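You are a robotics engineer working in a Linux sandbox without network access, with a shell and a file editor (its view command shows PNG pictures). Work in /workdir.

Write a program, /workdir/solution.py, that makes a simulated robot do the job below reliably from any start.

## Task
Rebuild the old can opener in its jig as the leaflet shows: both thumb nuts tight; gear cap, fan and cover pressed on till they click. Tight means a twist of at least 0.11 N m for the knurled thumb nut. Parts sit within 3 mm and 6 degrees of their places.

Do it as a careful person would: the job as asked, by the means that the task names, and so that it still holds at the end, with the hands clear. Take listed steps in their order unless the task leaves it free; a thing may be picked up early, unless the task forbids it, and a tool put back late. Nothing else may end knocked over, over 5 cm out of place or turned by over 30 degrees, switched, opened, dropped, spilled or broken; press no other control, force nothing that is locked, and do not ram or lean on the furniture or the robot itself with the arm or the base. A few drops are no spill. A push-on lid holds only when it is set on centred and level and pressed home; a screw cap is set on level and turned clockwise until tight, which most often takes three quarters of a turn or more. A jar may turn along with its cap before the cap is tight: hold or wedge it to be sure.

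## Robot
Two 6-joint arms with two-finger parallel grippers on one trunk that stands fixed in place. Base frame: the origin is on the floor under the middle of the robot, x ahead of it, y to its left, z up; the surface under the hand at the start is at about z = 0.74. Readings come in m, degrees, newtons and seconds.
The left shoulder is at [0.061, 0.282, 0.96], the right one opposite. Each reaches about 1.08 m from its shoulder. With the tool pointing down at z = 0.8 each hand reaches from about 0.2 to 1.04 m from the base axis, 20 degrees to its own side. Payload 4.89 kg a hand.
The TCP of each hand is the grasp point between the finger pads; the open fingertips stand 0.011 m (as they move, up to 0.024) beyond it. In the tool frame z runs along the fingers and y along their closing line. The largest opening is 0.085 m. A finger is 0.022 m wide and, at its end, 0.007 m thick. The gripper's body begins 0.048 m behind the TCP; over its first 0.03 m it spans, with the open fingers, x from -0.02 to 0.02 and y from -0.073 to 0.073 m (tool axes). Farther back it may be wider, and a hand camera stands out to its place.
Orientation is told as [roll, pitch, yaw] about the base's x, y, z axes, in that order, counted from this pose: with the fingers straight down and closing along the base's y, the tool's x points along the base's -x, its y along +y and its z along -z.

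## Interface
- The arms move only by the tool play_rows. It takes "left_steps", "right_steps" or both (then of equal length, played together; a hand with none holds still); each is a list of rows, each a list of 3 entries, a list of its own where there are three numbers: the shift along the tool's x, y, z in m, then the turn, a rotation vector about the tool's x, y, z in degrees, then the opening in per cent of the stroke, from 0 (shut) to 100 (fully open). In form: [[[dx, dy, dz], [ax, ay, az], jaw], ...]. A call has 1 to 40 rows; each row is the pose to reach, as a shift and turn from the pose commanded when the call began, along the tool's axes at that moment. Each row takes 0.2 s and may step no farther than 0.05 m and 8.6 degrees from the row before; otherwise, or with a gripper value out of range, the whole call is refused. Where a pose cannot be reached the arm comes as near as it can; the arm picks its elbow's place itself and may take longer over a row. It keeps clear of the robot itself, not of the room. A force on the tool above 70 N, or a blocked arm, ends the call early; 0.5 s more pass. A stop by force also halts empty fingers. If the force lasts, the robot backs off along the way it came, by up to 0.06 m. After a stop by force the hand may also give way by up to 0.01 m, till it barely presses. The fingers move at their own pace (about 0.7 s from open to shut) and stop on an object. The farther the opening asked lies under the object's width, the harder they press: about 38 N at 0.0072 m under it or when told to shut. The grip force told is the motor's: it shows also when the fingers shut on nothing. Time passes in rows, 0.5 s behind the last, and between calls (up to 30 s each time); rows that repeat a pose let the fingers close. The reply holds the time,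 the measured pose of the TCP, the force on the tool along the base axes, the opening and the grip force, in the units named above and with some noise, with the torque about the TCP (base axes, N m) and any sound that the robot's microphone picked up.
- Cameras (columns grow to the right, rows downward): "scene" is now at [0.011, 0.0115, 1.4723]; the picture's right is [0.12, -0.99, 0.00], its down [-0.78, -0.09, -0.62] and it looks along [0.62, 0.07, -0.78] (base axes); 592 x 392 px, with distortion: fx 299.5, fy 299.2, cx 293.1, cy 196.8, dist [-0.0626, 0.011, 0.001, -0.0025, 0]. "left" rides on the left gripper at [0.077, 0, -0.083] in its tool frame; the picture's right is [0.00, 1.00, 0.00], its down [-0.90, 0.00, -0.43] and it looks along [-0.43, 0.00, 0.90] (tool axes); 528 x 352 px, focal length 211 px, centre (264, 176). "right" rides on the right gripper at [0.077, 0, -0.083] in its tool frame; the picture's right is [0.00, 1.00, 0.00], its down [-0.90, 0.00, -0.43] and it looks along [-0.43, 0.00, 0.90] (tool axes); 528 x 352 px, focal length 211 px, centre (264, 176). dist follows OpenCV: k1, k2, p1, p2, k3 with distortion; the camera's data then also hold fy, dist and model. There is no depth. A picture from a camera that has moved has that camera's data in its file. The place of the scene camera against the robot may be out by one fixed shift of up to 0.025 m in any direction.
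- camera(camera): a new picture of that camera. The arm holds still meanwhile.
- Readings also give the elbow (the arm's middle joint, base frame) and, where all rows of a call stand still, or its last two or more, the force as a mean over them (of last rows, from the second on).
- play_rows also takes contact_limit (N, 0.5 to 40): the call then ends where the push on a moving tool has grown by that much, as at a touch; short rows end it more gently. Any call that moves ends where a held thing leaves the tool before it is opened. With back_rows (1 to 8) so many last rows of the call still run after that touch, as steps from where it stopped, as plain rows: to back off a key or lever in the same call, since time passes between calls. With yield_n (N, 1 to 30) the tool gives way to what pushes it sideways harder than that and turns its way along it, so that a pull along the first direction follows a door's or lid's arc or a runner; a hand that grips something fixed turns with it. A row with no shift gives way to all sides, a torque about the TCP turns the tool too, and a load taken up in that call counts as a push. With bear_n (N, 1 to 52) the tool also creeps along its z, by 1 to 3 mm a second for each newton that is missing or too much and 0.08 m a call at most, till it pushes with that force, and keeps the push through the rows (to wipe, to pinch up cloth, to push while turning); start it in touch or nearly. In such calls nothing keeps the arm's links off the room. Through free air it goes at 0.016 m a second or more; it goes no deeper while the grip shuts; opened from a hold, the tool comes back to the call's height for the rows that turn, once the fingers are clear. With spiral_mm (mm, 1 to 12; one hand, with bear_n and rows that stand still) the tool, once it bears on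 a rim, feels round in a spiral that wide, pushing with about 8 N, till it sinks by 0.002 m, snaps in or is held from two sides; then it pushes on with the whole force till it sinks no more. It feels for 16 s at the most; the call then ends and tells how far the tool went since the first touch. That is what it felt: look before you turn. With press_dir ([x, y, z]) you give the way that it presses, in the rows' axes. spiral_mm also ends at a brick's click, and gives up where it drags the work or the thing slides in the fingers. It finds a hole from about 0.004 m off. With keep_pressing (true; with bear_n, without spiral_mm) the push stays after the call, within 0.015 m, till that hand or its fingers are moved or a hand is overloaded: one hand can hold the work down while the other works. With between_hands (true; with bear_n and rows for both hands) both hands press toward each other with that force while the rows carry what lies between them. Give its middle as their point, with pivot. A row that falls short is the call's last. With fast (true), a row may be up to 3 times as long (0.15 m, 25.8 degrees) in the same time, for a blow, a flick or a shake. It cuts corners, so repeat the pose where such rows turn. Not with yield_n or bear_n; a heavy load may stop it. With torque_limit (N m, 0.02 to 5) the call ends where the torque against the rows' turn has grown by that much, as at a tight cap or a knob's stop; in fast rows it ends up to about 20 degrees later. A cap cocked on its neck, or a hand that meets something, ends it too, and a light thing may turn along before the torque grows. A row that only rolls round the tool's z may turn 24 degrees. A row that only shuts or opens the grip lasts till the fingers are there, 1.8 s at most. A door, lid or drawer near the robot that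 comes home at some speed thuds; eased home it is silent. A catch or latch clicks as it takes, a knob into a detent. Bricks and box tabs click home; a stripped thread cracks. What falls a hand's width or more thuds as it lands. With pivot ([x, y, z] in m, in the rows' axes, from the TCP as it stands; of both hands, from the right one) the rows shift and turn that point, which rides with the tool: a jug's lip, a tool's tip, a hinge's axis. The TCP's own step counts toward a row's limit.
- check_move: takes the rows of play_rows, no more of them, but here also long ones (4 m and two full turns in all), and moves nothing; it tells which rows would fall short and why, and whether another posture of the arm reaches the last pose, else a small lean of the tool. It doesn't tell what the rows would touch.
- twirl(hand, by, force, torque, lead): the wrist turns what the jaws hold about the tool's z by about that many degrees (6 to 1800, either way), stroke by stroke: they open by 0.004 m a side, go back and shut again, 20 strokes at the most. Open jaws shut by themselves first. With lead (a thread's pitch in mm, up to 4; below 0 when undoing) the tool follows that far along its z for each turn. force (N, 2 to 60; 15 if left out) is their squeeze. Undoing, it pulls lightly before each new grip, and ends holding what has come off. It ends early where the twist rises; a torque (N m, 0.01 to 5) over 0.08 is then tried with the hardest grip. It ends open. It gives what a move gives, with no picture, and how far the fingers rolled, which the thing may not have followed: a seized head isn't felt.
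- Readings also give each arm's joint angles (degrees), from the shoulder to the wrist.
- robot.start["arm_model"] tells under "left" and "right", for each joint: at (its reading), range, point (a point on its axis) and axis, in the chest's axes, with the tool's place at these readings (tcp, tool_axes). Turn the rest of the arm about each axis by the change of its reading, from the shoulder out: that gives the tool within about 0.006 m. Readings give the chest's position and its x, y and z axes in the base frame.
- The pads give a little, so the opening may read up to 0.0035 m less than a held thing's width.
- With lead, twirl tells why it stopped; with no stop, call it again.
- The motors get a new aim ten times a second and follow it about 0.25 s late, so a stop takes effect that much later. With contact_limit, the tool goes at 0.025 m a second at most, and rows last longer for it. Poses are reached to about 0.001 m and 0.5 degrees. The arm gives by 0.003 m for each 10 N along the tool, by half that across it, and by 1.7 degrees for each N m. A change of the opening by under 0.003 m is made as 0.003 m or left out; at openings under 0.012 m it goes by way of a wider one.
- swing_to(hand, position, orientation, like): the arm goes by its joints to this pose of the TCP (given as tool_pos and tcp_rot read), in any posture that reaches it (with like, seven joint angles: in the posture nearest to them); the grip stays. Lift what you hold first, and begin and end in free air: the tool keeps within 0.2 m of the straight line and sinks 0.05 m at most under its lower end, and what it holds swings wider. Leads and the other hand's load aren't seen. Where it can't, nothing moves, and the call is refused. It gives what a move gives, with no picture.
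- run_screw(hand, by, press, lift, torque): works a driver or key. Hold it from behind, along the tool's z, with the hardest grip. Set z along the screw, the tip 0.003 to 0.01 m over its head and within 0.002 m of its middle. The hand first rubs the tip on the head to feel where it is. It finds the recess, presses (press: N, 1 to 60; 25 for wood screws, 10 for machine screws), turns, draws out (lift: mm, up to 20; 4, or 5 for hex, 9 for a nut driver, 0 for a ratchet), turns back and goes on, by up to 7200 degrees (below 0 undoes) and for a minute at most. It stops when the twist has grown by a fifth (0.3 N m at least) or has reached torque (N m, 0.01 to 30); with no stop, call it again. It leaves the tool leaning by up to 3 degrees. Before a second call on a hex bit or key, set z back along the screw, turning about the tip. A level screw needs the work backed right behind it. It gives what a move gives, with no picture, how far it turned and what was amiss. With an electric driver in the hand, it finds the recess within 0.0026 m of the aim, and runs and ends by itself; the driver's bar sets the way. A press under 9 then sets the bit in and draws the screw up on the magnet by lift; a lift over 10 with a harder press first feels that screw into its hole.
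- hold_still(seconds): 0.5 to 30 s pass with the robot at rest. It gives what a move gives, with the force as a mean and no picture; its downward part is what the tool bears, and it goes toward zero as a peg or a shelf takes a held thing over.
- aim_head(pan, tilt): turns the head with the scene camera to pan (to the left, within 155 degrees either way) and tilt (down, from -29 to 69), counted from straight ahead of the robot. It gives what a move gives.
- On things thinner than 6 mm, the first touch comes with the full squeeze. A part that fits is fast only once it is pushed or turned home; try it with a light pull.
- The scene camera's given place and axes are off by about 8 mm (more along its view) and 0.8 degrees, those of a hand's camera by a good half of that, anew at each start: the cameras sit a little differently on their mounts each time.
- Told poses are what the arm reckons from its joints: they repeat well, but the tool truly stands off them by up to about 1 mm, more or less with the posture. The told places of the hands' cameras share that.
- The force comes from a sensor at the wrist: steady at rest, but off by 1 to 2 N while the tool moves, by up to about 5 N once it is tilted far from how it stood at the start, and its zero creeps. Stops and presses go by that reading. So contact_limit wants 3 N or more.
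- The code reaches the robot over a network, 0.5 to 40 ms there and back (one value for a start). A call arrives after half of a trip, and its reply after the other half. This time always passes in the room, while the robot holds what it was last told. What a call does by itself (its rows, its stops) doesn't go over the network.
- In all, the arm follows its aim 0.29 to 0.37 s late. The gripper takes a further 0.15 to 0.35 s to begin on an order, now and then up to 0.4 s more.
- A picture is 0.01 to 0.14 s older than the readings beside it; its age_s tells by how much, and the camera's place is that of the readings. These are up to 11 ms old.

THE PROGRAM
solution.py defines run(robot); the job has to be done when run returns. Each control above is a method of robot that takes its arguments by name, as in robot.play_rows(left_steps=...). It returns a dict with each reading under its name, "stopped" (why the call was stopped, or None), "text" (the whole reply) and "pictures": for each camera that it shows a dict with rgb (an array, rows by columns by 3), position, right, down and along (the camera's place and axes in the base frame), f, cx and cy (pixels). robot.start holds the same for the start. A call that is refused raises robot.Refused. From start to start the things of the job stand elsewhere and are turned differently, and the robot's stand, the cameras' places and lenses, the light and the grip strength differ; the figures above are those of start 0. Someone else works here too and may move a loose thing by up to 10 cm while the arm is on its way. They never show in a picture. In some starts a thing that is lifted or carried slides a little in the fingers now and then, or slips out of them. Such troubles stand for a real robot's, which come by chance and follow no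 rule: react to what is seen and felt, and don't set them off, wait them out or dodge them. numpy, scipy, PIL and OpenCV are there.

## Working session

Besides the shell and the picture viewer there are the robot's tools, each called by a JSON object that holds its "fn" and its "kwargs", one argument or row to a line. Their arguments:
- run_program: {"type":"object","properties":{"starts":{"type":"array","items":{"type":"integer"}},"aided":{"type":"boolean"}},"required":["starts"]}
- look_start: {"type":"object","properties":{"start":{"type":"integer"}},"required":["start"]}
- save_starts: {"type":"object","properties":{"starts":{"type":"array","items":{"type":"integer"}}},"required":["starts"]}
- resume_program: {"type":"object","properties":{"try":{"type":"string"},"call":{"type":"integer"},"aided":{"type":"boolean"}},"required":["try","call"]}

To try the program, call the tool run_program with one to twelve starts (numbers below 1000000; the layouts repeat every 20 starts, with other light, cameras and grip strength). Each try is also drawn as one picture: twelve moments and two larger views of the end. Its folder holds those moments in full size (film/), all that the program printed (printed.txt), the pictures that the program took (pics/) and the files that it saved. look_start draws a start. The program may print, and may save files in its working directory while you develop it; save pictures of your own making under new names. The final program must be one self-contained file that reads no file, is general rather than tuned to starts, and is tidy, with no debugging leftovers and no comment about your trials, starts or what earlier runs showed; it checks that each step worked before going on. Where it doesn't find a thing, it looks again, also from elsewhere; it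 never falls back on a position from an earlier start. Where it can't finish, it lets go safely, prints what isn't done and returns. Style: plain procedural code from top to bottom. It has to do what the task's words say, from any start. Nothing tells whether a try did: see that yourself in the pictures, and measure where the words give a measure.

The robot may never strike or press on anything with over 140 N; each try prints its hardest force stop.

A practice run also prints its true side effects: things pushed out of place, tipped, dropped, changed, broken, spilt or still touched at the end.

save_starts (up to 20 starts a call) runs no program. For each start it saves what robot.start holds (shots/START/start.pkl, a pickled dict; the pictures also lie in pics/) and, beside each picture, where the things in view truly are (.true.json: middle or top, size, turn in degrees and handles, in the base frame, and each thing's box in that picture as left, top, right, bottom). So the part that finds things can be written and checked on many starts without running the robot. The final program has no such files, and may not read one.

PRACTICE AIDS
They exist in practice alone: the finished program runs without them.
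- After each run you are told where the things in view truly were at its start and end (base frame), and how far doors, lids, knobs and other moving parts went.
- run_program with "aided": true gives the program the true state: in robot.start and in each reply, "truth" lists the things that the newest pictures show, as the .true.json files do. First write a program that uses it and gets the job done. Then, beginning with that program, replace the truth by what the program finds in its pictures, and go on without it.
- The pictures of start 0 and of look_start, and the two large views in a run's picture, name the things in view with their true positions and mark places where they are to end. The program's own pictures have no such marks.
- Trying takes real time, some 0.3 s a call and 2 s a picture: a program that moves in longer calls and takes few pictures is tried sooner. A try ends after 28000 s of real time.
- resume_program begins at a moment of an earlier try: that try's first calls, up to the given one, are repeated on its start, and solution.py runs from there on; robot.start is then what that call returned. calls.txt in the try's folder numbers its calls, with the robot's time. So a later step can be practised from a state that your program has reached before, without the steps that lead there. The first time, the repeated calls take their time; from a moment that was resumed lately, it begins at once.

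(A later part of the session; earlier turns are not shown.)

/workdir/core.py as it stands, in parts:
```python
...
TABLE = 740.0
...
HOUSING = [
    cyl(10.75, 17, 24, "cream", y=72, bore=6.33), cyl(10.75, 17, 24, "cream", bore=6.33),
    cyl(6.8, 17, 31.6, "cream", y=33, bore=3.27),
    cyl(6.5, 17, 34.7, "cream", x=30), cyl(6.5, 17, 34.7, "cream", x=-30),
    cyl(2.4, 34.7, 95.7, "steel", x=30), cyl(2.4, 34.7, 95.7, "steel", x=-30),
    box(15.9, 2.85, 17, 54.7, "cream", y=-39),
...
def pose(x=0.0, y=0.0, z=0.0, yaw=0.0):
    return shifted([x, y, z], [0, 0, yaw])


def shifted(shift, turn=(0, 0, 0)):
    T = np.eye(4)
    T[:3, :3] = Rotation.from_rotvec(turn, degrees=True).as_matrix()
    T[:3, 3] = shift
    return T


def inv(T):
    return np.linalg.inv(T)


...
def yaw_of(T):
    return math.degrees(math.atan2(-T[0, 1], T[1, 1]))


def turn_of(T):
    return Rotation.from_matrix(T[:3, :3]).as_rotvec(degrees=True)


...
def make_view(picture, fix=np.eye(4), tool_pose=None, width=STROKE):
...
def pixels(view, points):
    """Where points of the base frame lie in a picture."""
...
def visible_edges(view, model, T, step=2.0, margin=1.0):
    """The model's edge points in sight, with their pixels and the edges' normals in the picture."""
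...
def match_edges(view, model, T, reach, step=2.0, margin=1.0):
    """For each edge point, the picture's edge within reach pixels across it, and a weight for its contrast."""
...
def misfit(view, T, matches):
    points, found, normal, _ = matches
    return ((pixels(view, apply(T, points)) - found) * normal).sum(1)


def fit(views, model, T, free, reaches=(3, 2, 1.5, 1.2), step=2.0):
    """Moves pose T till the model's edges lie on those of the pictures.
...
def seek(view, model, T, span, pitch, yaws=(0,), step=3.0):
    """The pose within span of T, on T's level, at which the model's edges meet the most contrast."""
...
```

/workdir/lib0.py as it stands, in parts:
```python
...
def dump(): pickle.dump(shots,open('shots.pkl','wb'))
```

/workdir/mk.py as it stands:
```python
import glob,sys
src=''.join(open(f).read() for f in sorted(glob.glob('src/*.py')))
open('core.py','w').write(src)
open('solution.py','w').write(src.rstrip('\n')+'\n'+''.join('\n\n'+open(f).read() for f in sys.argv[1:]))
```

View /workdir/start0/pics/000_scene.png

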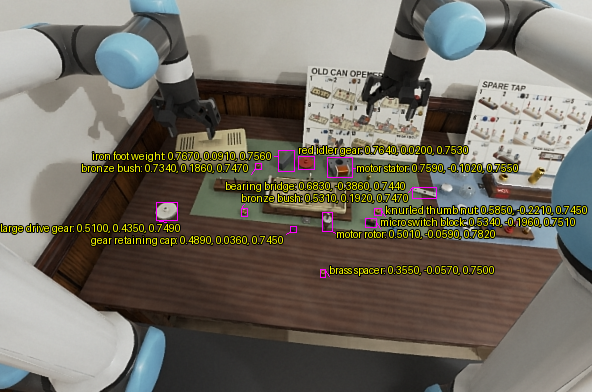

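View /workdir/v/leaf.png

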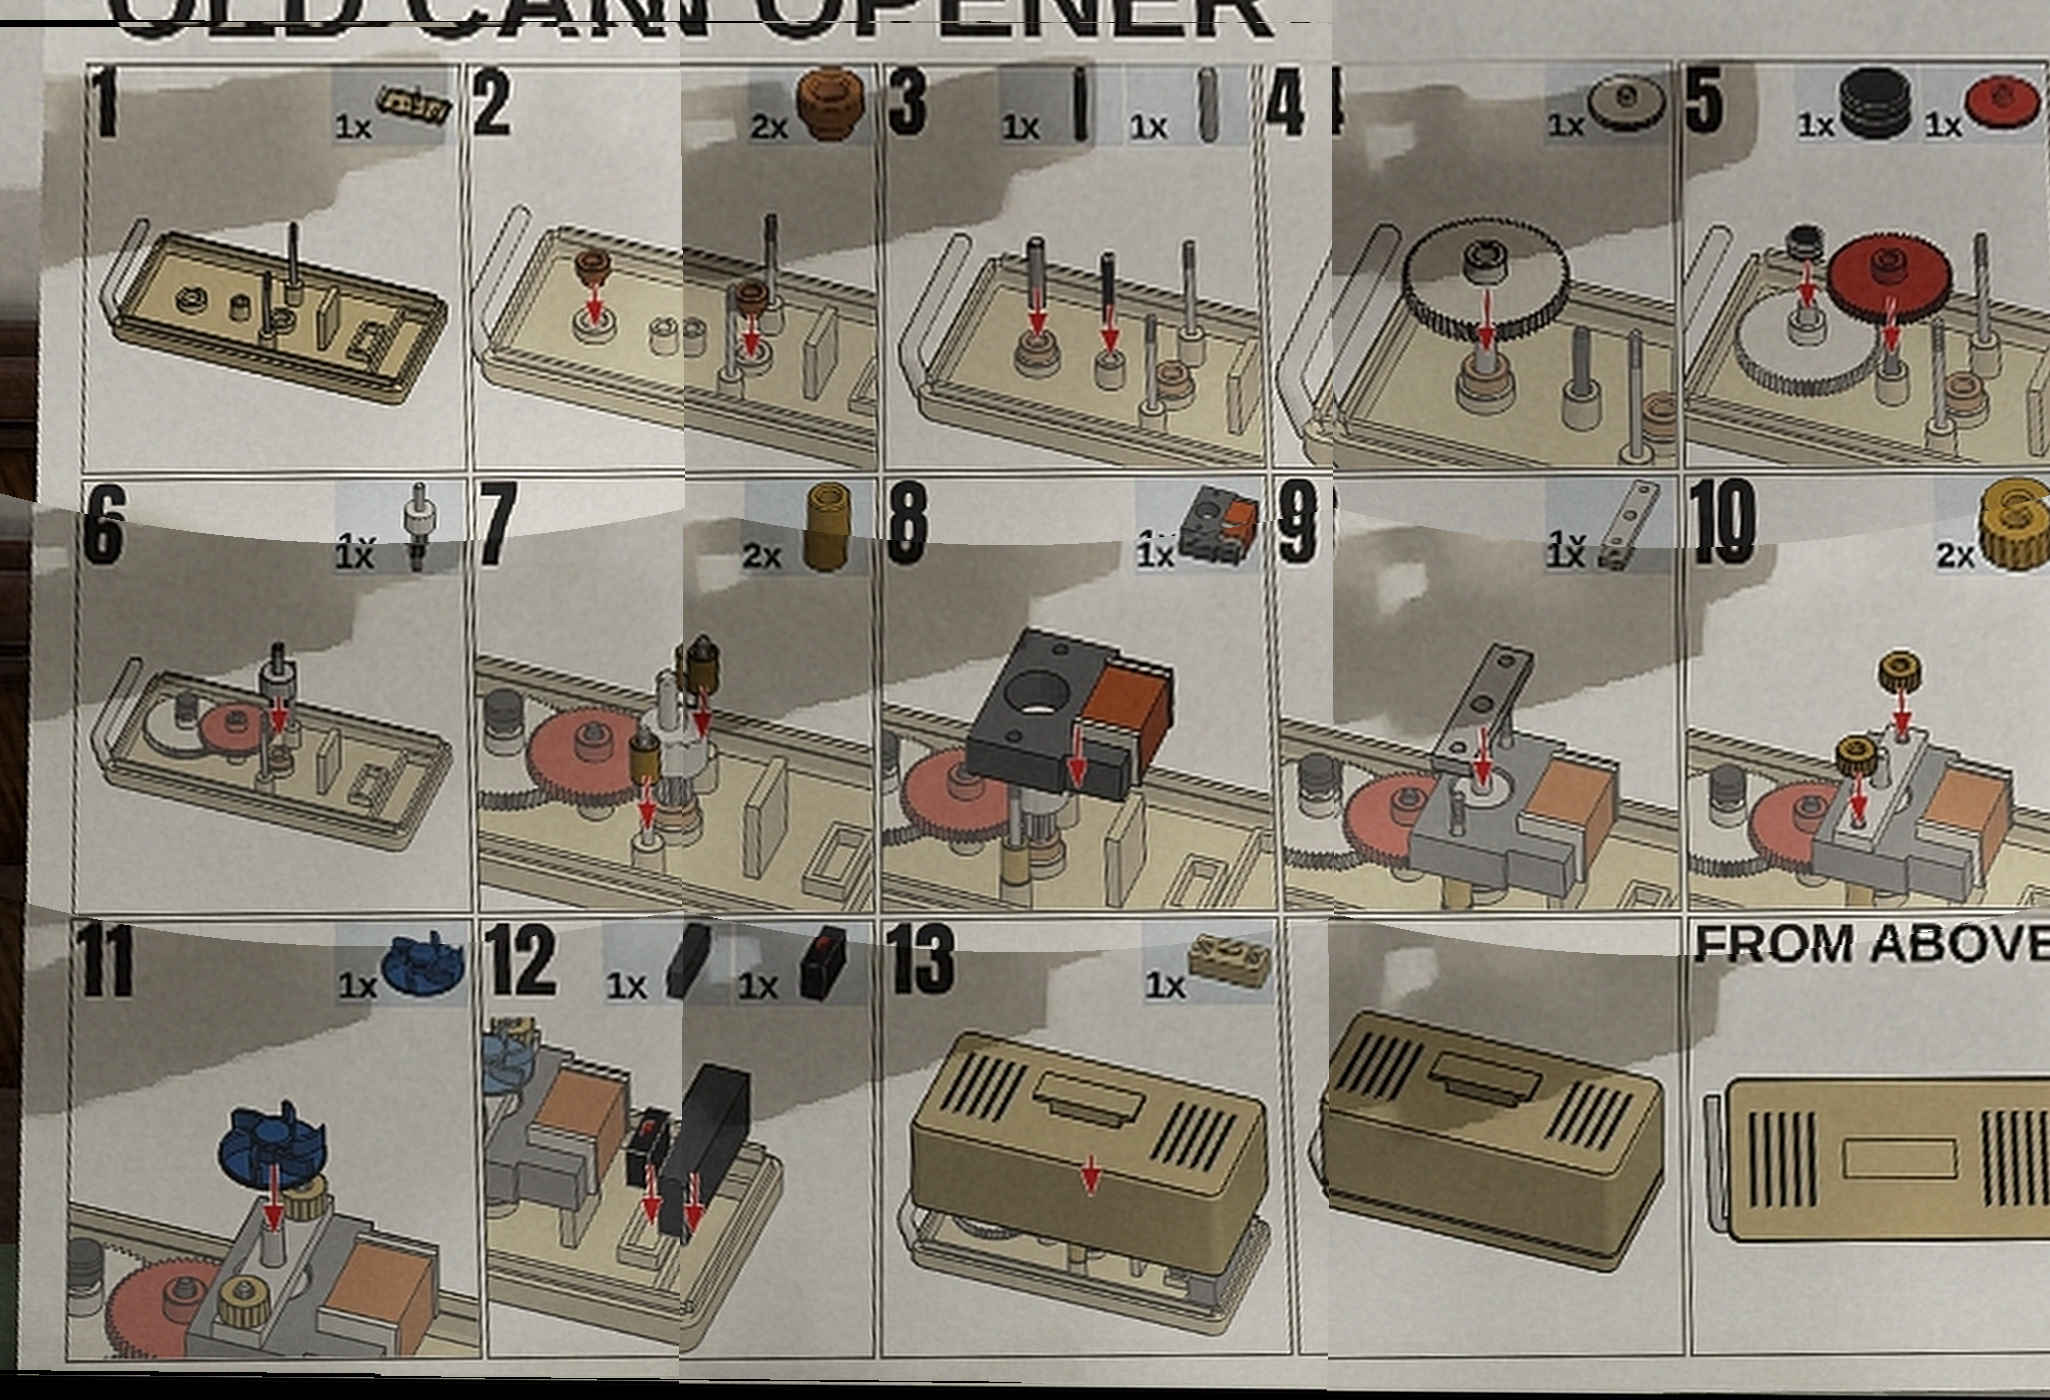

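```bash
cd /workdir && cat eng.py | head -150; cat fitparts.py | head -80; cat lib0.py | head -40; cat shots/0/pics/000_scene.true.json | head -c 2500
```

```text
import math, numpy as np, cv2
from scipy.spatial.transform import Rotation as Rot
from scipy.optimize import least_squares
TABLE=740.
def cyl(r,z0,z1,col,x=0,y=0,bore=0):
    return dict(round=True,x=x,y=y,a=r,b=r,z0=z0,z1=z1,hole=bore,col=col,n=(max(16,int(r*2.5)),max(2,int((z1-z0)/2.5))))
def box(a,b,z0,z1,col,x=0,y=0,wall=0):
    return dict(round=False,x=x,y=y,a=a,b=b,z0=z0,z1=z1,hole=wall,col=col,n=(max(2,min(24,int(a))),max(2,min(24,int(b))),max(2,int((z1-z0)/2.5))))
def frame(p=(0,0,0),rv=(0,0,0)):
    T=np.eye(4);T[:3,:3]=Rot.from_rotvec(rv,degrees=True).as_matrix();T[:3,3]=p;return T
def inv(T): return np.linalg.inv(T)
def move(T,P): return P@T[:3,:3].T+T[:3,3]
def view(p,corr=np.eye(4)):
    T=np.eye(4);T[:3,:3]=Rot.from_matrix(np.stack([p['right'],p['down'],p['along']],1)).as_matrix();T[:3,3]=np.array(p['position'])*1000
    return dict(T=T@corr,told=T,f=p['f'],c=np.array([p['cx']-.5,p['cy']-.5]),rgb=p['rgb'],im=cv2.GaussianBlur(p['rgb'].astype('f4'),(0,0),0.6))
def pix(v,Pc): return Pc[...,:2]/Pc[...,2:]*v['f']+v['c']
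def edges(model,eye):
    P,D,K=[],[],[]
    def add(p,d,k): P.append(p);D.append(np.broadcast_to(d,p.shape));K.append(np.full(len(p),k))
    for i,s in enumerate(model):
        o=np.array([s['x'],s['y'],0.])
        if s['round']:
            t=np.arange(s['n'][0])*2*np.pi/s['n'][0]; u=np.c_[np.cos(t),np.sin(t),0*t]; w=np.c_[-np.sin(t),np.cos(t),0*t]
            add(o+u*s['a']+[0,0,s['z1']],w,i*10)
            if s['z0']<s['z1']: add(o+u*s['a']+[0,0,s['z0']],w,i*10+1)
            if s['hole']: add(o+u*s['hole']+[0,0,s['z1']],w,i*10+2)
            if s['z0']<s['z1']:
                e=eye[:2]-o[:2]; h=math.acos(min(1,s['a']/np.hypot(*e)))
                z=s['z0']+(np.arange(s['n'][1])+.5)/s['n'][1]*(s['z1']-s['z0'])
                for a in (math.atan2(e[1],e[0])+h,math.atan2(e[1],e[0])-h):
                    add(o+np.c_[0*z+s['a']*math.cos(a),0*z+s['a']*math.sin(a),z],[0,0,1.],i*10+3)
        else:
            ta,tb,tz=[(np.arange(n)+.5)/n for n in s['n']]
            rims=[(0,s['z1'],0)]+([(0,s['z0'],1)] if s['z0']<s['z1'] else [])+([(s['hole'],s['z1'],2)] if s['hole'] else [])
            for m,z,k in rims:
                a,b=s['a']-m,s['b']-m
                for g in (-1,1):
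                    add(o+np.c_[(2*ta-1)*a*.92,0*ta+g*b,0*ta+z],[1.,0,0],i*10+k)
                    add(o+np.c_[0*tb+g*a,(2*tb-1)*b*.92,0*tb+z],[0,1.,0],i*10+k)
            if s['z0']<s['z1']:
                for g in (-1,1):
                    for h in (-1,1): add(o+np.c_[0*tz+g*s['a'],0*tz+h*s['b'],s['z0']+tz*(s['z1']-s['z0'])],[0,0,1.],i*10+3)
    return np.vstack(P),np.vstack(D),np.concatenate(K)
def hidden(model,P,eye,shrink=0.12):
    d=eye-P; d[abs(d)<1e-9]=1e-9; out=np.zeros(len(P),bool)
    for s in model:
        if s['z1']-s['z0']<0.3: continue
        q=P-[s['x'],s['y'],0]
        t0,t1=np.sort([(s['z0']+shrink-q[:,2])/d[:,2],(s['z1']-shrink-q[:,2])/d[:,2]],0)
        t0=np.maximum(t0,0); t1=np.minimum(t1,1)
        if s['round']:
            A=(d[:,:2]**2).sum(1);B=(d[:,:2]*q[:,:2]).sum(1);C=(q[:,:2]**2).sum(1)-(s['a']-shrink)**2
            h=np.sqrt(np.maximum(B*B-A*C,0)); t0=np.maximum(t0,(-B-h)/A);t1=np.minimum(t1,(-B+h)/A)
            hit=t1>t0
        else:
            for k,w in enumerate((s['a']-shrink,s['b']-shrink)):
                a,b=np.sort([(-w-q[:,k])/d[:,k],(w-q[:,k])/d[:,k]],0); t0=np.maximum(t0,a);t1=np.minimum(t1,b)
            hit=t1>t0
            if s['hole']:
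                ins=lambda t:(abs(q[:,:2]+d[:,:2]*t[:,None])<[s['a']-s['hole']+shrink,s['b']-s['hole']+shrink]).all(1)
                hit&=~(ins(t0)&ins(t1))
        out|=hit
    return out
FING=np.zeros((352,528),np.uint8)
for sg in (1,-1):
    poly=np.array([(62,212),(62,255),(85,315),(78,328),(0,326),(0,352),(264,352),(264,315),(215,270),(175,255),(115,205)],float)
    cv2.fillPoly(FING,[np.c_[264+sg*poly[:,0],poly[:,1]].astype('i4')],1)
def sample(im,uv):
    sh=uv.shape[:-1]; uv=uv.reshape(sh[0],-1,2).astype('f4')
    return cv2.remap(im,uv[...,0],uv[...,1],cv2.INTER_CUBIC,borderMode=cv2.BORDER_REPLICATE).reshape(*sh,-1)
def match(v,model,T,reach,mask=FING,skip=()):
    M=inv(v['T'])@T; eye=inv(M)[:3,3]
    P,D,K=edges(model,eye)
    Pc=move(M,P); uv=pix(v,Pc); t=pix(v,move(M,P+D*.1))-uv; L=np.linalg.norm(t,axis=1); t/=L[:,None]+1e-9
    ok=(Pc[:,2]>20)&(uv>3).all(1)&(uv<[524,348]).all(1)&~hidden(model,P,eye)&~np.isin(K,skip)&(L*Pc[:,2]/v['f']>0.02)
    ok[ok]&=mask[uv[ok,1].astype(int),uv[ok,0].astype(int)]==0
    idx=np.where(ok)[0]; uv,t=uv[idx],t[idx]; n=np.c_[-t[:,1],t[:,0]]
    if len(idx)==0: return idx,uv,n,np.zeros(0),eye
    s=np.arange(-reach-1,reach+1.01,.25)
    pr=sum(sample(v['im'],uv[:,None]+n[:,None]*s[:,None]+t[:,None]*k) for k in (-1,0,1))/3
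    g=np.linalg.norm(pr[:,4:]-pr[:,:-4],axis=2); s=s[2:-2]
    pk=(g[:,1:-1]>=g[:,:-2])&(g[:,1:-1]>g[:,2:])
    sc=np.sqrt(g[:,1:-1])*pk*np.exp(-.5*(s[1:-1]/(reach*.6))**2)
    j=sc.argmax(1)+1; r=np.arange(len(j)); a,b,c=g[r,j-1],g[r,j],g[r,j+1]
    off=s[j]+.25*np.clip((a-c)/(2*(a-2*b+c)-1e-9),-.5,.5)
    w=np.clip((b-6)/25,0,1)*(sc.max(1)>0)
    return idx,uv+n*off[:,None],n,w,eye
def overlay(v,model,T,k=4,mask=FING,reach=2,box=None,skip=()):
    idx,q,n,w,eye=match(v,model,T,reach,mask,skip)
    P=edges(model,eye)[0][idx]; uv=pix(v,move(inv(v['T'])@T,P))
    im=cv2.resize(v['rgb'],None,fx=k,fy=k,interpolation=cv2.INTER_CUBIC)
    for a,b,ww in zip(uv,q,w):
        cv2.circle(im,tuple(((a+.5)*k*16-8).astype(int)),20,(255,0,255),-1,cv2.LINE_AA,4)
    if box is not None:
        c=(uv.min(0)+uv.max(0))/2*k if len(uv) else np.zeros(2)
        im=cv2.getRectSubPix(im,box,tuple(c))
    return im[::-1,::-1]
def fitdims(views,make,par,free,T,reaches=(3,2,1.5,1.2,1.2),prior=(0.3,0.06),skip=(),posefree=(0,1,5),mask=FING):
    par=dict(par); like=make(par)
    def mk(p):
        m=make(p)
        for a,b in zip(m,like): a['n']=b['n']
        return m
    dv=np.zeros((len(views),6)); T0=[v['T'].copy() for v in views]
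    for reach in reaches:
        M=[match(v,mk(par),T,reach,mask,skip) for v in views]
        nf=len(free); npz=len(posefree)
        def pose(x):
            d=np.zeros(6); d[list(posefree)]=x[nf:nf+npz]; return T@frame(d[:3],d[3:])
        def res1(k,m,TT,d):
            idx,q,n,w,eye=M[k]
            uv=pix(views[k],move(inv(T0[k]@frame(d[:3],d[3:]))@TT,edges(m,eye)[0][idx]))
            return ((uv-q)*n).sum(1)
        x=np.r_[[par[k] for k in free],np.zeros(npz)]; x0=x.copy()
        for it in range(3):
            m=mk({**par,**dict(zip(free,x))}); TT=pose(x)
            pert=[(mk({**par,**dict(zip(free,x+1e-3*e))}),pose(x+1e-3*e)) for e in np.eye(len(x))]
            N=len(x)+dv.size; H=np.zeros((N,N)); g=np.zeros(N); allr=[]
            for k in range(len(views)):
                r=res1(k,m,TT,dv[k]); w=M[k][3]/(1+(r/(0.3*reach))**2)/0.6**2; allr.append(r[M[k][3]>.3])
                J=np.zeros((len(r),N))
                for i,(a,b) in enumerate(pert): J[:,i]=(res1(k,a,b,dv[k])-r)*1e3
                for i,e in enumerate(np.eye(6)): J[:,len(x)+6*k+i]=(res1(k,m,TT,dv[k]+e*1e-3)-r)*1e3
                H+=J.T@(J*w[:,None]); g+=J.T@(w*r)
            pw=np.r_[np.full(len(x),1/3**2),np.tile([prior[0]**-2]*3+[prior[1]**-2]*3,len(views))]
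            H+=np.diag(pw); g+=pw*np.r_[x-x0,dv.ravel()]
            st=-np.linalg.solve(H,g); x=x+st[:len(x)]; dv=dv+st[len(x):].reshape(-1,6)
        par.update(zip(free,x)); T=pose(x)
        for v,t,d in zip(views,T0,dv): v['T']=t@frame(d[:3],d[3:])
    sd=np.sqrt(np.diag(np.linalg.inv(H)))
    print('median res',np.median(abs(np.concatenate(allr))).round(3),' '.join(f'{k}={par[k]:.2f}'+('?' if s>.3 else '') for k,s in zip(free,sd)))
    return par,T,dv
from eng import *
import pickle,sys
from geo import grid
import fitb
S=pickle.load(open('runs/004_start0/shots.pkl','rb')); x=np.load('cal0.npy')
corr=frame(x[3:6]*1000,np.degrees(x[:3]))@frame((0,0,0),(0.01,0.055,0.04))
c='c'
def views(P,dmax,cams=('right',),n=8):
    out=[]
    for p in S:
        if p['cam'] not in cams: continue
        v=view(p,corr if p['cam']=='right' else CL); q=move(inv(v['T']),np.array(P,float)); uv=pix(v,q)
        if q[2]>20 and np.linalg.norm(q)<dmax and (uv>20).all() and (uv<[508,330]).all() and not FING[int(uv[1]),int(uv[0])]: out.append((np.linalg.norm(q),v))
    out.sort(key=lambda a:a[0]); return [v for d,v in out[:n]]
CL=np.eye(4)
J={
'bush':((531,192,0),dict(r=9,z1=7,rs=5.7,h=4.3,z2=15),lambda p:[cyl(p['r'],p['z1'],p['z2'],c,bore=p['h']),cyl(p['rs'],0,p['z1'],c)]),
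'idler':((764,20,0),dict(r=26,z1=10,z2=16,rh=6,h=3.3,z3=26),lambda p:[cyl(p['r'],p['z1'],p['z2'],c),cyl(p['rh'],p['z2'],p['z3'],c,bore=p['h']),cyl(9,0,p['z1'],c)]),
'rotor':((501,-59,0),dict(r=13,z1=37,z2=57,rs=4,z3=84,rp=7,z0=17),lambda p:[cyl(p['r'],p['z1'],p['z2'],c),cyl(p['rs'],p['z2'],p['z3'],c),cyl(p['rp'],p['z0'],p['z1'],c),cyl(p['rs'],0,p['z0'],c)]),
'spacer':((723,-199,0),dict(r=6,h=3,z=20),lambda p:[cyl(p['r'],0,p['z'],c,bore=p['h'])]),
'nut':((585,-221,0),dict(r=9,h=3,z=10),lambda p:[cyl(p['r'],0,p['z'],c,bore=p['h'])]),
'fan':((513,-266,0),dict(r=19,z1=2,rh=7,z=12),lambda p:[cyl(p['r'],0,p['z1'],c),cyl(p['rh'],p['z1'],p['z'],c)]),
'switch':((534,-196,165),dict(a=5,b=14,z=20,ba=2,bb=3,bz=23,by=0),lambda p:[box(p['a'],p['b'],0,p['z'],c),box(p['ba'],p['bb'],p['z'],p['bz'],c,0,p['by'])]),
'weight':((767,91,-115),dict(a=10,b=38,z=32),lambda p:[box(p['a'],p['b'],0,p['z'],c)]),
'bridge':((683,-386,166),dict(a=9,b=38,z=8,h=3,hc=4.3,y=30),lambda p:[box(p['a'],p['b'],0,p['z'],c),cyl(p['hc'],p['z'],p['z'],c),cyl(p['h'],p['z'],p['z'],c,0,p['y']),cyl(p['h'],p['z'],p['z'],c,0,-p['y'])]),
'stator':((776,-97.5,-165),dict(a=19,x=0,b=38,z=24,h=3,hc=14,y=30,cx=37,ca=16,cb=18,cz=28,fb=22,fz=29.5,fa=17.5,lx=35,la=15,lb=33,lz=22),lambda p:[box(p['a'],p['b'],0,p['z'],c,p['x']),cyl(p['hc'],p['z'],p['z'],c),cyl(p['h'],p['z'],p['z'],c,0,p['y']),cyl(p['h'],p['z'],p['z'],c,0,-p['y']),box(p['ca'],p['cb'],0,p['cz'],c,p['cx']),box(p['fa'],1,0,p['fz'],c,p['cx'],p['fb']),box(p['fa'],1,0,p['fz'],c,p['cx'],-p['fb']),box(p['la'],p['lb'],0,p['lz'],c,p['lx'])]),
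}
ims=[]
for k,((x,y,a),par,make) in J.items():
    if sys.argv[1:] and k not in sys.argv: continue
    V=views((x,y,750),330); print(k,len(V),end=' ')
    par,T,dv=fitdims(V,make,par,list(par),frame((x,y,740),(0,0,a)),reaches=(4,3,2,2,1.5,1.5),prior=(0.25,0.04),posefree=(0,1,5) if a else (0,1))
    print('   ',T[:2,3].round(1),np.degrees(np.arctan2(T[1,0],T[0,0])).round(1))
    kk=3 if k in('stator','rotor','bridge','weight') else 5
    ims+=[overlay(V[i],make(par),T,kk,box=(360,360)) for i in (0,min(3,len(V)-1))]
grid(ims,5,'v/b.png')
import numpy as np, cv2, pickle, math
from scipy.spatial.transform import Rotation as Rot
R0=np.diag([-1.,1.,-1.])
def rmat(rpy): return Rot.from_euler('xyz',rpy,degrees=True).as_matrix()@R0
S={}
def init(robot):
    S['robot']=robot; S['r']=robot.start
    for h in ('left','right'):
        S[h]=dict(p=np.array(robot.start[h+'_tool_pos']),R=rmat(robot.start[h+'_tcp_rot']),jaw=100.)
def meas(h):
    r=S['r']; return np.array(r[h+'_tool_pos']),rmat(r[h+'_tcp_rot'])
def goto(h,p,rpy=None,jaw=None,step=0.045,astep=8,**kw):
    c=S[h]; p=np.array(p,float); R=c['R'] if rpy is None else rmat(rpy)
    if jaw is not None: c['jaw']=jaw
    d=c['R'].T@(p-c['p']); a=Rot.from_matrix(c['R'].T@R).as_rotvec(degrees=True)
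    n=max(1,math.ceil(np.linalg.norm(d)/step),math.ceil(np.linalg.norm(a)/astep))
    rows=[[list(map(float,d*k/n)),list(map(float,a*k/n)),float(c['jaw'])] for k in range(1,n+1)]
    r=S['robot'].play_rows(**{h+'_steps':rows},**kw); S['r']=r
    c['p']=p;c['R']=R
    if r['stopped']:
        c['p'],c['R']=meas(h)
    pm,Rm=meas(h)
    print(h,'t',r['clock'],'err',np.round((pm-p)*1000,1),np.round(Rot.from_matrix(Rm@R.T).as_rotvec(degrees=True),2),r['stopped'],'F',r[h+'_ft_force'],'w',r[h+'_width'])
    return r
shots=[]
def shot(cam,tag=''):
    r=S['robot'].camera(camera=cam)
    p=dict(r['pictures'][cam]); p['tag']=tag; p['cam']=cam; p['truth']=r.get('truth')
    p['read']={k:v for k,v in S['r'].items() if k not in('pictures','truth')}
    shots.append(p); return p
def dump(): pickle.dump(shots,open('shots.pkl','wb'))
{"time_s": 0.0, "things": [{"name": "bronze bush", "centre": [0.531, 0.192, 0.747], "size": [0.018, 0.018, 0.015], "yaw": -29.0, "tilt": 0, "foot_top_z": [0.74, 0.755], "box": [241, 208, 247, 216]}, {"name": "bronze bush", "centre": [0.734, 0.186, 0.747], "size": [0.018, 0.018, 0.015], "yaw": -144.0, "tilt": 0, "foot_top_z": [0.74, 0.755], "box": [255, 163, 261, 169]}, {"name": "thick drive shaft", "centre": [0.629, 0.287, 0.766], "size": [0.008, 0.008, 0.044], "yaw": -89.0, "tilt": 0, "foot_top_z": [0.744, 0.788]}, {"name": "thin idler pin", "centre": [0.63, 0.239, 0.767], "size": [0.006, 0.006, 0.046], "yaw": -89.0, "tilt": 0, "foot_top_z": [0.744, 0.79]}, {"name": "large drive gear", "centre": [0.51, 0.435, 0.749], "size": [0.061, 0.061, 0.018], "yaw": -142.0, "tilt": 0, "foot_top_z": [0.74, 0.758], "box": [156, 202, 177, 220]}, {"name": "red idler gear", "centre": [0.764, 0.02, 0.753], "size": [0.053, 0.053, 0.026], "yaw": -6.0, "tilt": 0, "foot_top_z":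 [0.74, 0.766], "box": [298, 156, 314, 169]}, {"name": "motor rotor", "centre": [0.501, -0.059, 0.782], "size": [0.026, 0.026, 0.084], "yaw": -151.0, "tilt": 0, "foot_top_z": [0.74, 0.824], "box": [322, 212, 332, 231]}, {"name": "brass spacer", "centre": [0.355, -0.057, 0.75], "size": [0.012, 0.012, 0.02], "yaw": -99.0, "tilt": 0, "foot_top_z": [0.74, 0.76], "box": [320, 269, 325, 277]}, {"name": "brass spacer", "centre": [0.723, -0.199, 0.75], "size": [0.012, 0.012, 0.02], "yaw": 170.0, "tilt": 0, "foot_top_z": [0.74, 0.76]}, {"name": "motor stator", "centre": [0.759, -0.102, 0.755], "size": [0.073, 0.076, 0.03], "yaw": -165.0, "tilt": 0, "foot_top_z": [0.74, 0.769], "box": [327, 157, 352, 177]}, {"name": "bearing bridge", "centre": [0.683, -0.386, 0.744], "size": [0.018, 0.076, 0.008], "yaw": 166.0, "tilt": 0, "foot_top_z": [0.74, 0.748], "box": [412, 187, 436, 198]}, {"name": "micro switch block", "centre": [0.534, -0.196, 0.751], "size": [0.01, 0.028, 0.023], "yaw": 165.0, "tilt": 0, "foot_top_z": [0.74, 0.763], "box": [365, 218, 376, 227]}, {"name": "iron foot weight", "centre": [0.767, 0.091, 0.756], "size": [0.02, 0.076, 0.032], "yaw": -115.0, "tilt": 0, "foot_top_z": [0.74, 0.772], "box": [278, 150, 294, 171]}, {"name": "gear retaining cap", "centre": [0.489, 0.036, 0.745], "size": [0.016, 0.016, 0.01], "yaw": 119.0, "tilt": 0, "foot_top_z": [0.74, 0.75], "box": [290, 226, 296, 232]}, {"name": "knurled thumb nut", "centre": [0.768, -0.182, 0.745], "size": [0.018, 0.018, 0.01], "yaw": 112.0, "tilt
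```

```bash
cd /workdir && cat > src/55_cal.py <<'EOF'
def calibrate(hand, views, housing):
    """Finds how the hand's camera truly sits, and the housing's pose, from several pictures of the housing."""
    scale = np.array([4, 4, 4, 0.5, 0.5, 0.5, 10, 10, 3.0])
    x = np.zeros(9)

    def at(x):
        v = x * scale
        for view in views:
            view["T"] = view["told"] @ shifted(v[:3], v[3:6])
        return housing @ pose(v[6], v[7], 0, v[8])

    def errors(x):
        T = at(x)
        return np.concatenate([misfit(view, T, m) for view, m in zip(views, matches)])

    for reach in (0, 2.5, 1.5, 1.2):
        T = at(x)
        matches = []
        for view in views:
            own = T if reach else fit([view], HOUSING, seek(view, HOUSING, T, 14, 1, step=5)[0], (3, 3, 3, 1, 1, 1))
            matches.append(match_edges(view, HOUSING, own, reach or 1.5))
        contrast = np.concatenate([m[3] for m in matches])
        for k in range(4):
            r = errors(x)
            J = np.stack([errors(x + 1e-3 * e) - r for e in np.eye(9)], 1) * 1e3
            w = contrast / (1 + (r / (0.35 * reach or 9 / (k + 1) ** 2)) ** 2)
            x = x - np.linalg.solve(J.T @ (J * w[:, None]) + np.eye(9), J.T @ (w * r) + x)
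    hand["camera_fix"] = shifted(*np.split((x * scale)[:6], 2))
    return at(x), float(np.median(abs(errors(x)[contrast > 0.3])))


EOF
python3 mk.py
cat > dl.py <<'EOF'
import os
os.environ['OMP_NUM_THREADS']='1';os.environ['OPENBLAS_NUM_THREADS']='1'
from core import *
import pickle,glob,json,re,sys,time
np.set_printoptions(precision=2,suppress=True,linewidth=160)
def log(s): return pickle.load(open(glob.glob(f'runs/00[78]_start{s}/log.pkl')[0],'rb'))
def printed(s): return open(glob.glob(f'runs/00[78]_start{s}/printed.txt')[0]).read()
def grid(ims,n,fn):
    ims=list(ims)
    while len(ims)%n: ims.append(ims[0]*0)
    cv2.imwrite(fn,np.vstack([np.hstack(ims[i:i+n]) for i in range(0,len(ims),n)])[:,:,::-1])
def overlay(v,items,k=4,box=None,step=2.0,margin=1.0,centre=None):
    im=cv2.resize(v['rgb'],None,fx=k,fy=k,interpolation=cv2.INTER_CUBIC); U=[np.zeros((0,2))]
    for model,T in items:
        uv=visible_edges(v,model,T,step,margin)[1]; U.append(uv)
        for a in uv: cv2.circle(im,tuple(((a+.5)*k*16-8).astype(int)),16,(255,0,255),-1,cv2.LINE_AA,4)
    uv=np.vstack(U)
    if box is not None:
        c=(uv.min(0)+uv.max(0))/2*k if len(uv) else np.zeros(2)
        if centre is not None: c=pixels(v,centre)*k
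        im=cv2.getRectSubPix(im,box,tuple(map(float,c)))
    return np.ascontiguousarray(im[::-1,::-1])
EOF
cat > tcal.py <<'EOF'
from dl import *
out={}
for s in range(20):
    Lg=log(s); res={}
    for name in ('right','left'):
        V=[make_view(e['pic'],np.eye(4),e['tool'],e['width']) for e in Lg if e['hand']==name and e['tag']=='cal']
        t=V[1]['tool']; H=pose(t[0,3]-35,t[1,3],TABLE); hand={}
        t0=time.time(); H,r=calibrate(hand,V,H); F=hand['camera_fix']
        res[name]=(F,H)
        print(s,name[0],H[:2,3],round(yaw_of(H),2),'fix',F[:3,3],turn_of(F),'res %.2f %.1fs'%(r,time.time()-t0))
    out[s]=res
pickle.dump(out,open('cals.pkl','wb'))
EOF
python3 tcal.py
```

```text
0 r [609.75   0.4 ] 0.03 fix [ 2.36  0.87 -0.32] [ 0.12 -0.42  0.02] res 0.19 0.6s
0 l [610.94  -0.17] 0.3 fix [-3.85 -6.48 -5.39] [-0.12 -0.11 -0.06] res 0.24 0.5s
1 r [609.17 100.42] 0.19 fix [-2.45  4.   10.36] [-0.02  0.33 -0.09] res 0.20 0.5s
1 l [609.96  99.86] 0.01 fix [-3.36  1.1  -3.79] [0.22 0.21 0.08] res 0.35 0.5s
2 r [659.95  99.97] -0.97 fix [-2.93 -1.18  0.08] [-0.38  0.55  0.96] res 0.24 0.5s
2 l [660.28  99.82] -0.05 fix [ 0.1  -0.57 -1.57] [-0.19  0.25 -0.28] res 0.35 0.5s
3 r [660.04  99.84] -0.63 fix [-3.58 -4.12 -6.92] [-0.22 -0.27  0.67] res 0.47 0.5s
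3 l [659.51  99.71] 0.39 fix [ 1.43 -3.29 -5.35] [ 0.19  0.56 -0.45] res 0.28 0.5s
4 r [660.37  -0.68] -0.22 fix [2.67 2.17 0.69] [-0.3  -0.37  0.91] res 0.20 0.5s
4 l [659.32   0.52] 0.93 fix [ 3.6   0.12 -1.31] [-0.17  0.2  -0.8 ] res 0.22 0.5s
5 r [709.1   50.39] -0.02 fix [ 1.23  0.13 -6.34] [-0.02  0.04  0.38] res 0.22 0.5s
5 l [709.91  50.08] -0.02 fix [-3.29  2.62  7.22] [ 0.11 -0.27 -0.  ] res 0.26 0.5s
6 r [710.08 100.33] 0.07 fix [ 0.25  4.27 -4.85] [-0.22 -0.13  0.22] res 0.25 0.5s
6 l [709.92  99.51] 0.17 fix [ 1.   -2.02  6.54] [ 0.04  0.32 -0.42] res 0.27 0.5s
7 r [758.51   0.39] 0.23 fix [-2.08  1.34  7.84] [ 0.36  0.3  -0.59] res 0.34 0.5s
7 l [759.73  -0.32] 0.07 fix [-3.45  2.72  3.84] [0.25 0.34 0.21] res 0.35 0.5s
8 r [660.14  -0.33] -0.98 fix [-0.81  0.42  7.99] [ 0.59 -0.55  0.62] res 0.37 0.5s
8 l [660.03   0.1 ] 0.1 fix [-4.37 -2.29  2.23] [ 0.04 -0.28 -0.  ] res 0.21 0.5s
9 r [659.56 100.24] 0.18 fix [-0.48  0.87  6.63] [-0.1  -0.14 -0.  ] res 0.34 0.5s
9 l [659.87  99.82] 0.02 fix [0.05 4.93 5.44] [-0.34  0.18 -0.6 ] res 0.23 0.5s
10 r [660.42  -2.17] -0.43 fix [-1.15 -3.95 -5.53] [-0.56  0.47  0.55] res 0.61 0.5s
10 l [660.15  -0.6 ] -0.29 fix [-0.57 -4.25 -1.09] [ 0.01 -0.04  0.38] res 0.23 0.5s
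11 r [610.14  50.66] 0.74 fix [-0.84  2.38 -1.69] [ 0.23  0.39 -1.09] res 0.28 0.5s
11 l [610.4   50.22] -0.82 fix [3.41 5.22 3.56] [-0.27 -0.5   0.58] res 0.25 0.5s
12 r [659.68  99.72] 0.1 fix [-0.23  0.87 -4.04] [-0.17 -0.08  0.23] res 0.24 0.5s
12 l [659.95  99.97] 0.4 fix [-2.77 -0.34  1.35] [ 0.13  0.28 -0.15] res 0.20 0.5s
13 r [610.3   49.46] -0.12 fix [ 2.58 -3.16  1.26] [-0.31 -0.07 -0.01] res 0.36 0.5s
13 l [610.04  49.94] -0.24 fix [ 0.22 -2.55  4.95] [-0.38  0.04  0.26] res 0.20 0.5s
14 r [659.59  51.39] 0.38 fix [ 4.95 -2.21 -9.64] [-0.18  0.22 -0.34] res 0.27 0.6s
14 l [660.27  49.59] 0.37 fix [-0.92  0.89  4.68] [-0.14  0.2  -0.23] res 0.21 0.6s
15 r [659.98   1.54] -0.12 fix [ 3.21 -2.28  3.08] [ 0.48 -0.05 -0.11] res 0.20 0.6s
15 l [660.29  -0.2 ] 0.12 fix [ 1.65  0.69 -1.08] [-0.11 -0.13  0.16] res 0.18 0.6s
16 r [609.09  50.45] -0.07 fix [-1.97  2.45  6.46] [ 0.44 -0.6  -0.05] res 0.24 0.6s
16 l [610.35  49.67] -0.28 fix [0.5  0.32 4.43] [-0.25 -0.22 -0.04] res 0.20 0.6s
17 r [611.85  -0.53] 0.43 fix [-4.99  4.5   1.25] [ 0.48  0.13 -0.15] res 0.30 0.6s
17 l [609.98  -0.49] -0.39 fix [-0.92  3.48  0.99] [-0.09 -0.39  0.42] res 0.23 0.6s
18 r [660.04  49.34] 0.37 fix [-6.44 -0.39 -5.02] [-0.42  0.62  0.44] res 0.56 0.6s
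18 l [660.51  50.12] -0.88 fix [-4.34  4.93 -0.85] [-0.19  0.51  0.67] res 0.48 0.6s
19 r [660.3   -0.31] 1.31 fix [1.5  7.44 5.28] [ 1.78  0.52 -1.22] res 0.63 0.6s
19 l [659.92  -0.17] 0.13 fix [-1.77  1.6   1.44] [-0.04 -0.18  0.02] res 0.17 0.6s
```

```bash
cd /workdir && cat > t1.py <<'EOF'
from dl import *
C=pickle.load(open('cals.pkl','rb'))
ims=[]
for s,name in ((10,'right'),(19,'right'),(7,'left'),(15,'left')):
    Lg=log(s); F,H=C[s][name]
    V=[make_view(e['pic'],F,e['tool'],e['width']) for e in Lg if e['hand']==name and e['tag']=='cal']
    for v in V:
        T=fit([v],HOUSING,H,(3,3,3,1,1,1)); m=match_edges(v,HOUSING,T,1.5); D=inv(H)@T
        print(s,name,D[:3,3],turn_of(D),np.median(abs(misfit(v,T,m))[m[3]>.3]).round(2), (inv(v['tool'])@v['told'])[:3,3],turn_of(inv(v['tool'])@v['told']))
    if s in(10,15): ims+=[overlay(v,[(HOUSING,H)],3,(900,620),step=3) for v in V[1:3]]
grid(ims,2,'v/b.png')
print({k:v for k,v in Lg[0]['pic'].items() if k!='rgb'})
EOF
python3 t1.py
```

```text
10 right [ 0.58  0.54 -3.6 ] [0.51 0.16 0.1 ] 0.41 [ 76.6  -0.4 -83.1] [-19.83 -20.08  88.36]
10 right [ 0.3  -0.19 -2.8 ] [-0.43 -0.08  0.02] 0.56 [ 76.4  -0.3 -83.6] [-19.8  -20.05  88.33]
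10 right [-0.01  0.01 -2.18] [-0.4   0.53 -0.2 ] 0.45 [ 77.11  -0.37 -83.2 ] [-19.84 -19.93  88.4 ]
10 right [ 0.69 -0.69 -3.82] [-1.29 -0.6  -0.05] 0.53 [ 76.17   0.29 -82.93] [-20.01 -20.13  88.32]
19 right [-2.1   0.38  4.79] [ 0.35 -0.01 -0.07] 0.46 [ 76.9   -0.55 -83.2 ] [-19.91 -20.09  88.32]
19 right [0.42 0.24 1.1 ] [0.14 0.03 0.02] 0.73 [ 76.8   -0.55 -83.3 ] [-19.91 -20.1   88.29]
19 right [-0.64  0.65  2.35] [ 0.74  0.12 -0.2 ] 0.47 [ 77.52  -0.42 -83.26] [-19.93 -19.96  88.39]
19 right [-1.21  0.82  3.07] [0.52 0.64 0.19] 0.56 [ 76.69   0.06 -83.1 ] [-20.03 -20.14  88.35]
7 left [0.11 0.02 0.46] [0.18 0.02 0.07] 0.34 [ 76.4   0.3 -82.9] [-19.92 -19.99  88.44]
7 left [-0.22  0.19  0.26] [ 0.06  0.17 -0.01] 0.31 [ 76.8   0.1 -83. ] [-19.93 -19.99  88.43]
7 left [ 0.03 -0.09 -0.16] [-0.07 -0.03 -0.02] 0.36 [ 76.75   0.13 -82.3 ] [-19.94 -19.95  88.49]
7 left [ 0.11 -0.16 -0.43] [ 0.02 -0.28  0.04] 0.35 [ 76.85   0.35 -82.7 ] [-19.91 -20.01  88.42]
15 left [0.01 0.   0.09] [-0.   -0.01  0.03] 0.18 [ 76.8  -0.4 -82.5] [-19.98 -20.06  88.39]
15 left [-0.05  0.02 -0.  ] [ 0.01  0.01 -0.  ] 0.16 [ 76.7  -0.2 -82.6] [-20.   -20.07  88.34]
15 left [ 0.07 -0.01  0.09] [-0.08 -0.05 -0.05] 0.2 [ 76.7   -0.23 -82.6 ] [-19.94 -20.03  88.37]
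15 left [ 0.17 -0.12 -0.19] [ 0.03 -0.31  0.02] 0.19 [ 76.77  -0.35 -82.43] [-20.11 -20.01  88.36]
{'position': array([0.59, 0.02, 0.99]), 'right': array([-0.,  1., -0.]), 'down': array([0.9 , 0.  , 0.43]), 'along': array([ 0.43,  0.  , -0.9 ]), 'f': 211.1, 'cx': 264.0, 'cy': 176.0, 'age_s': 0.014}
```

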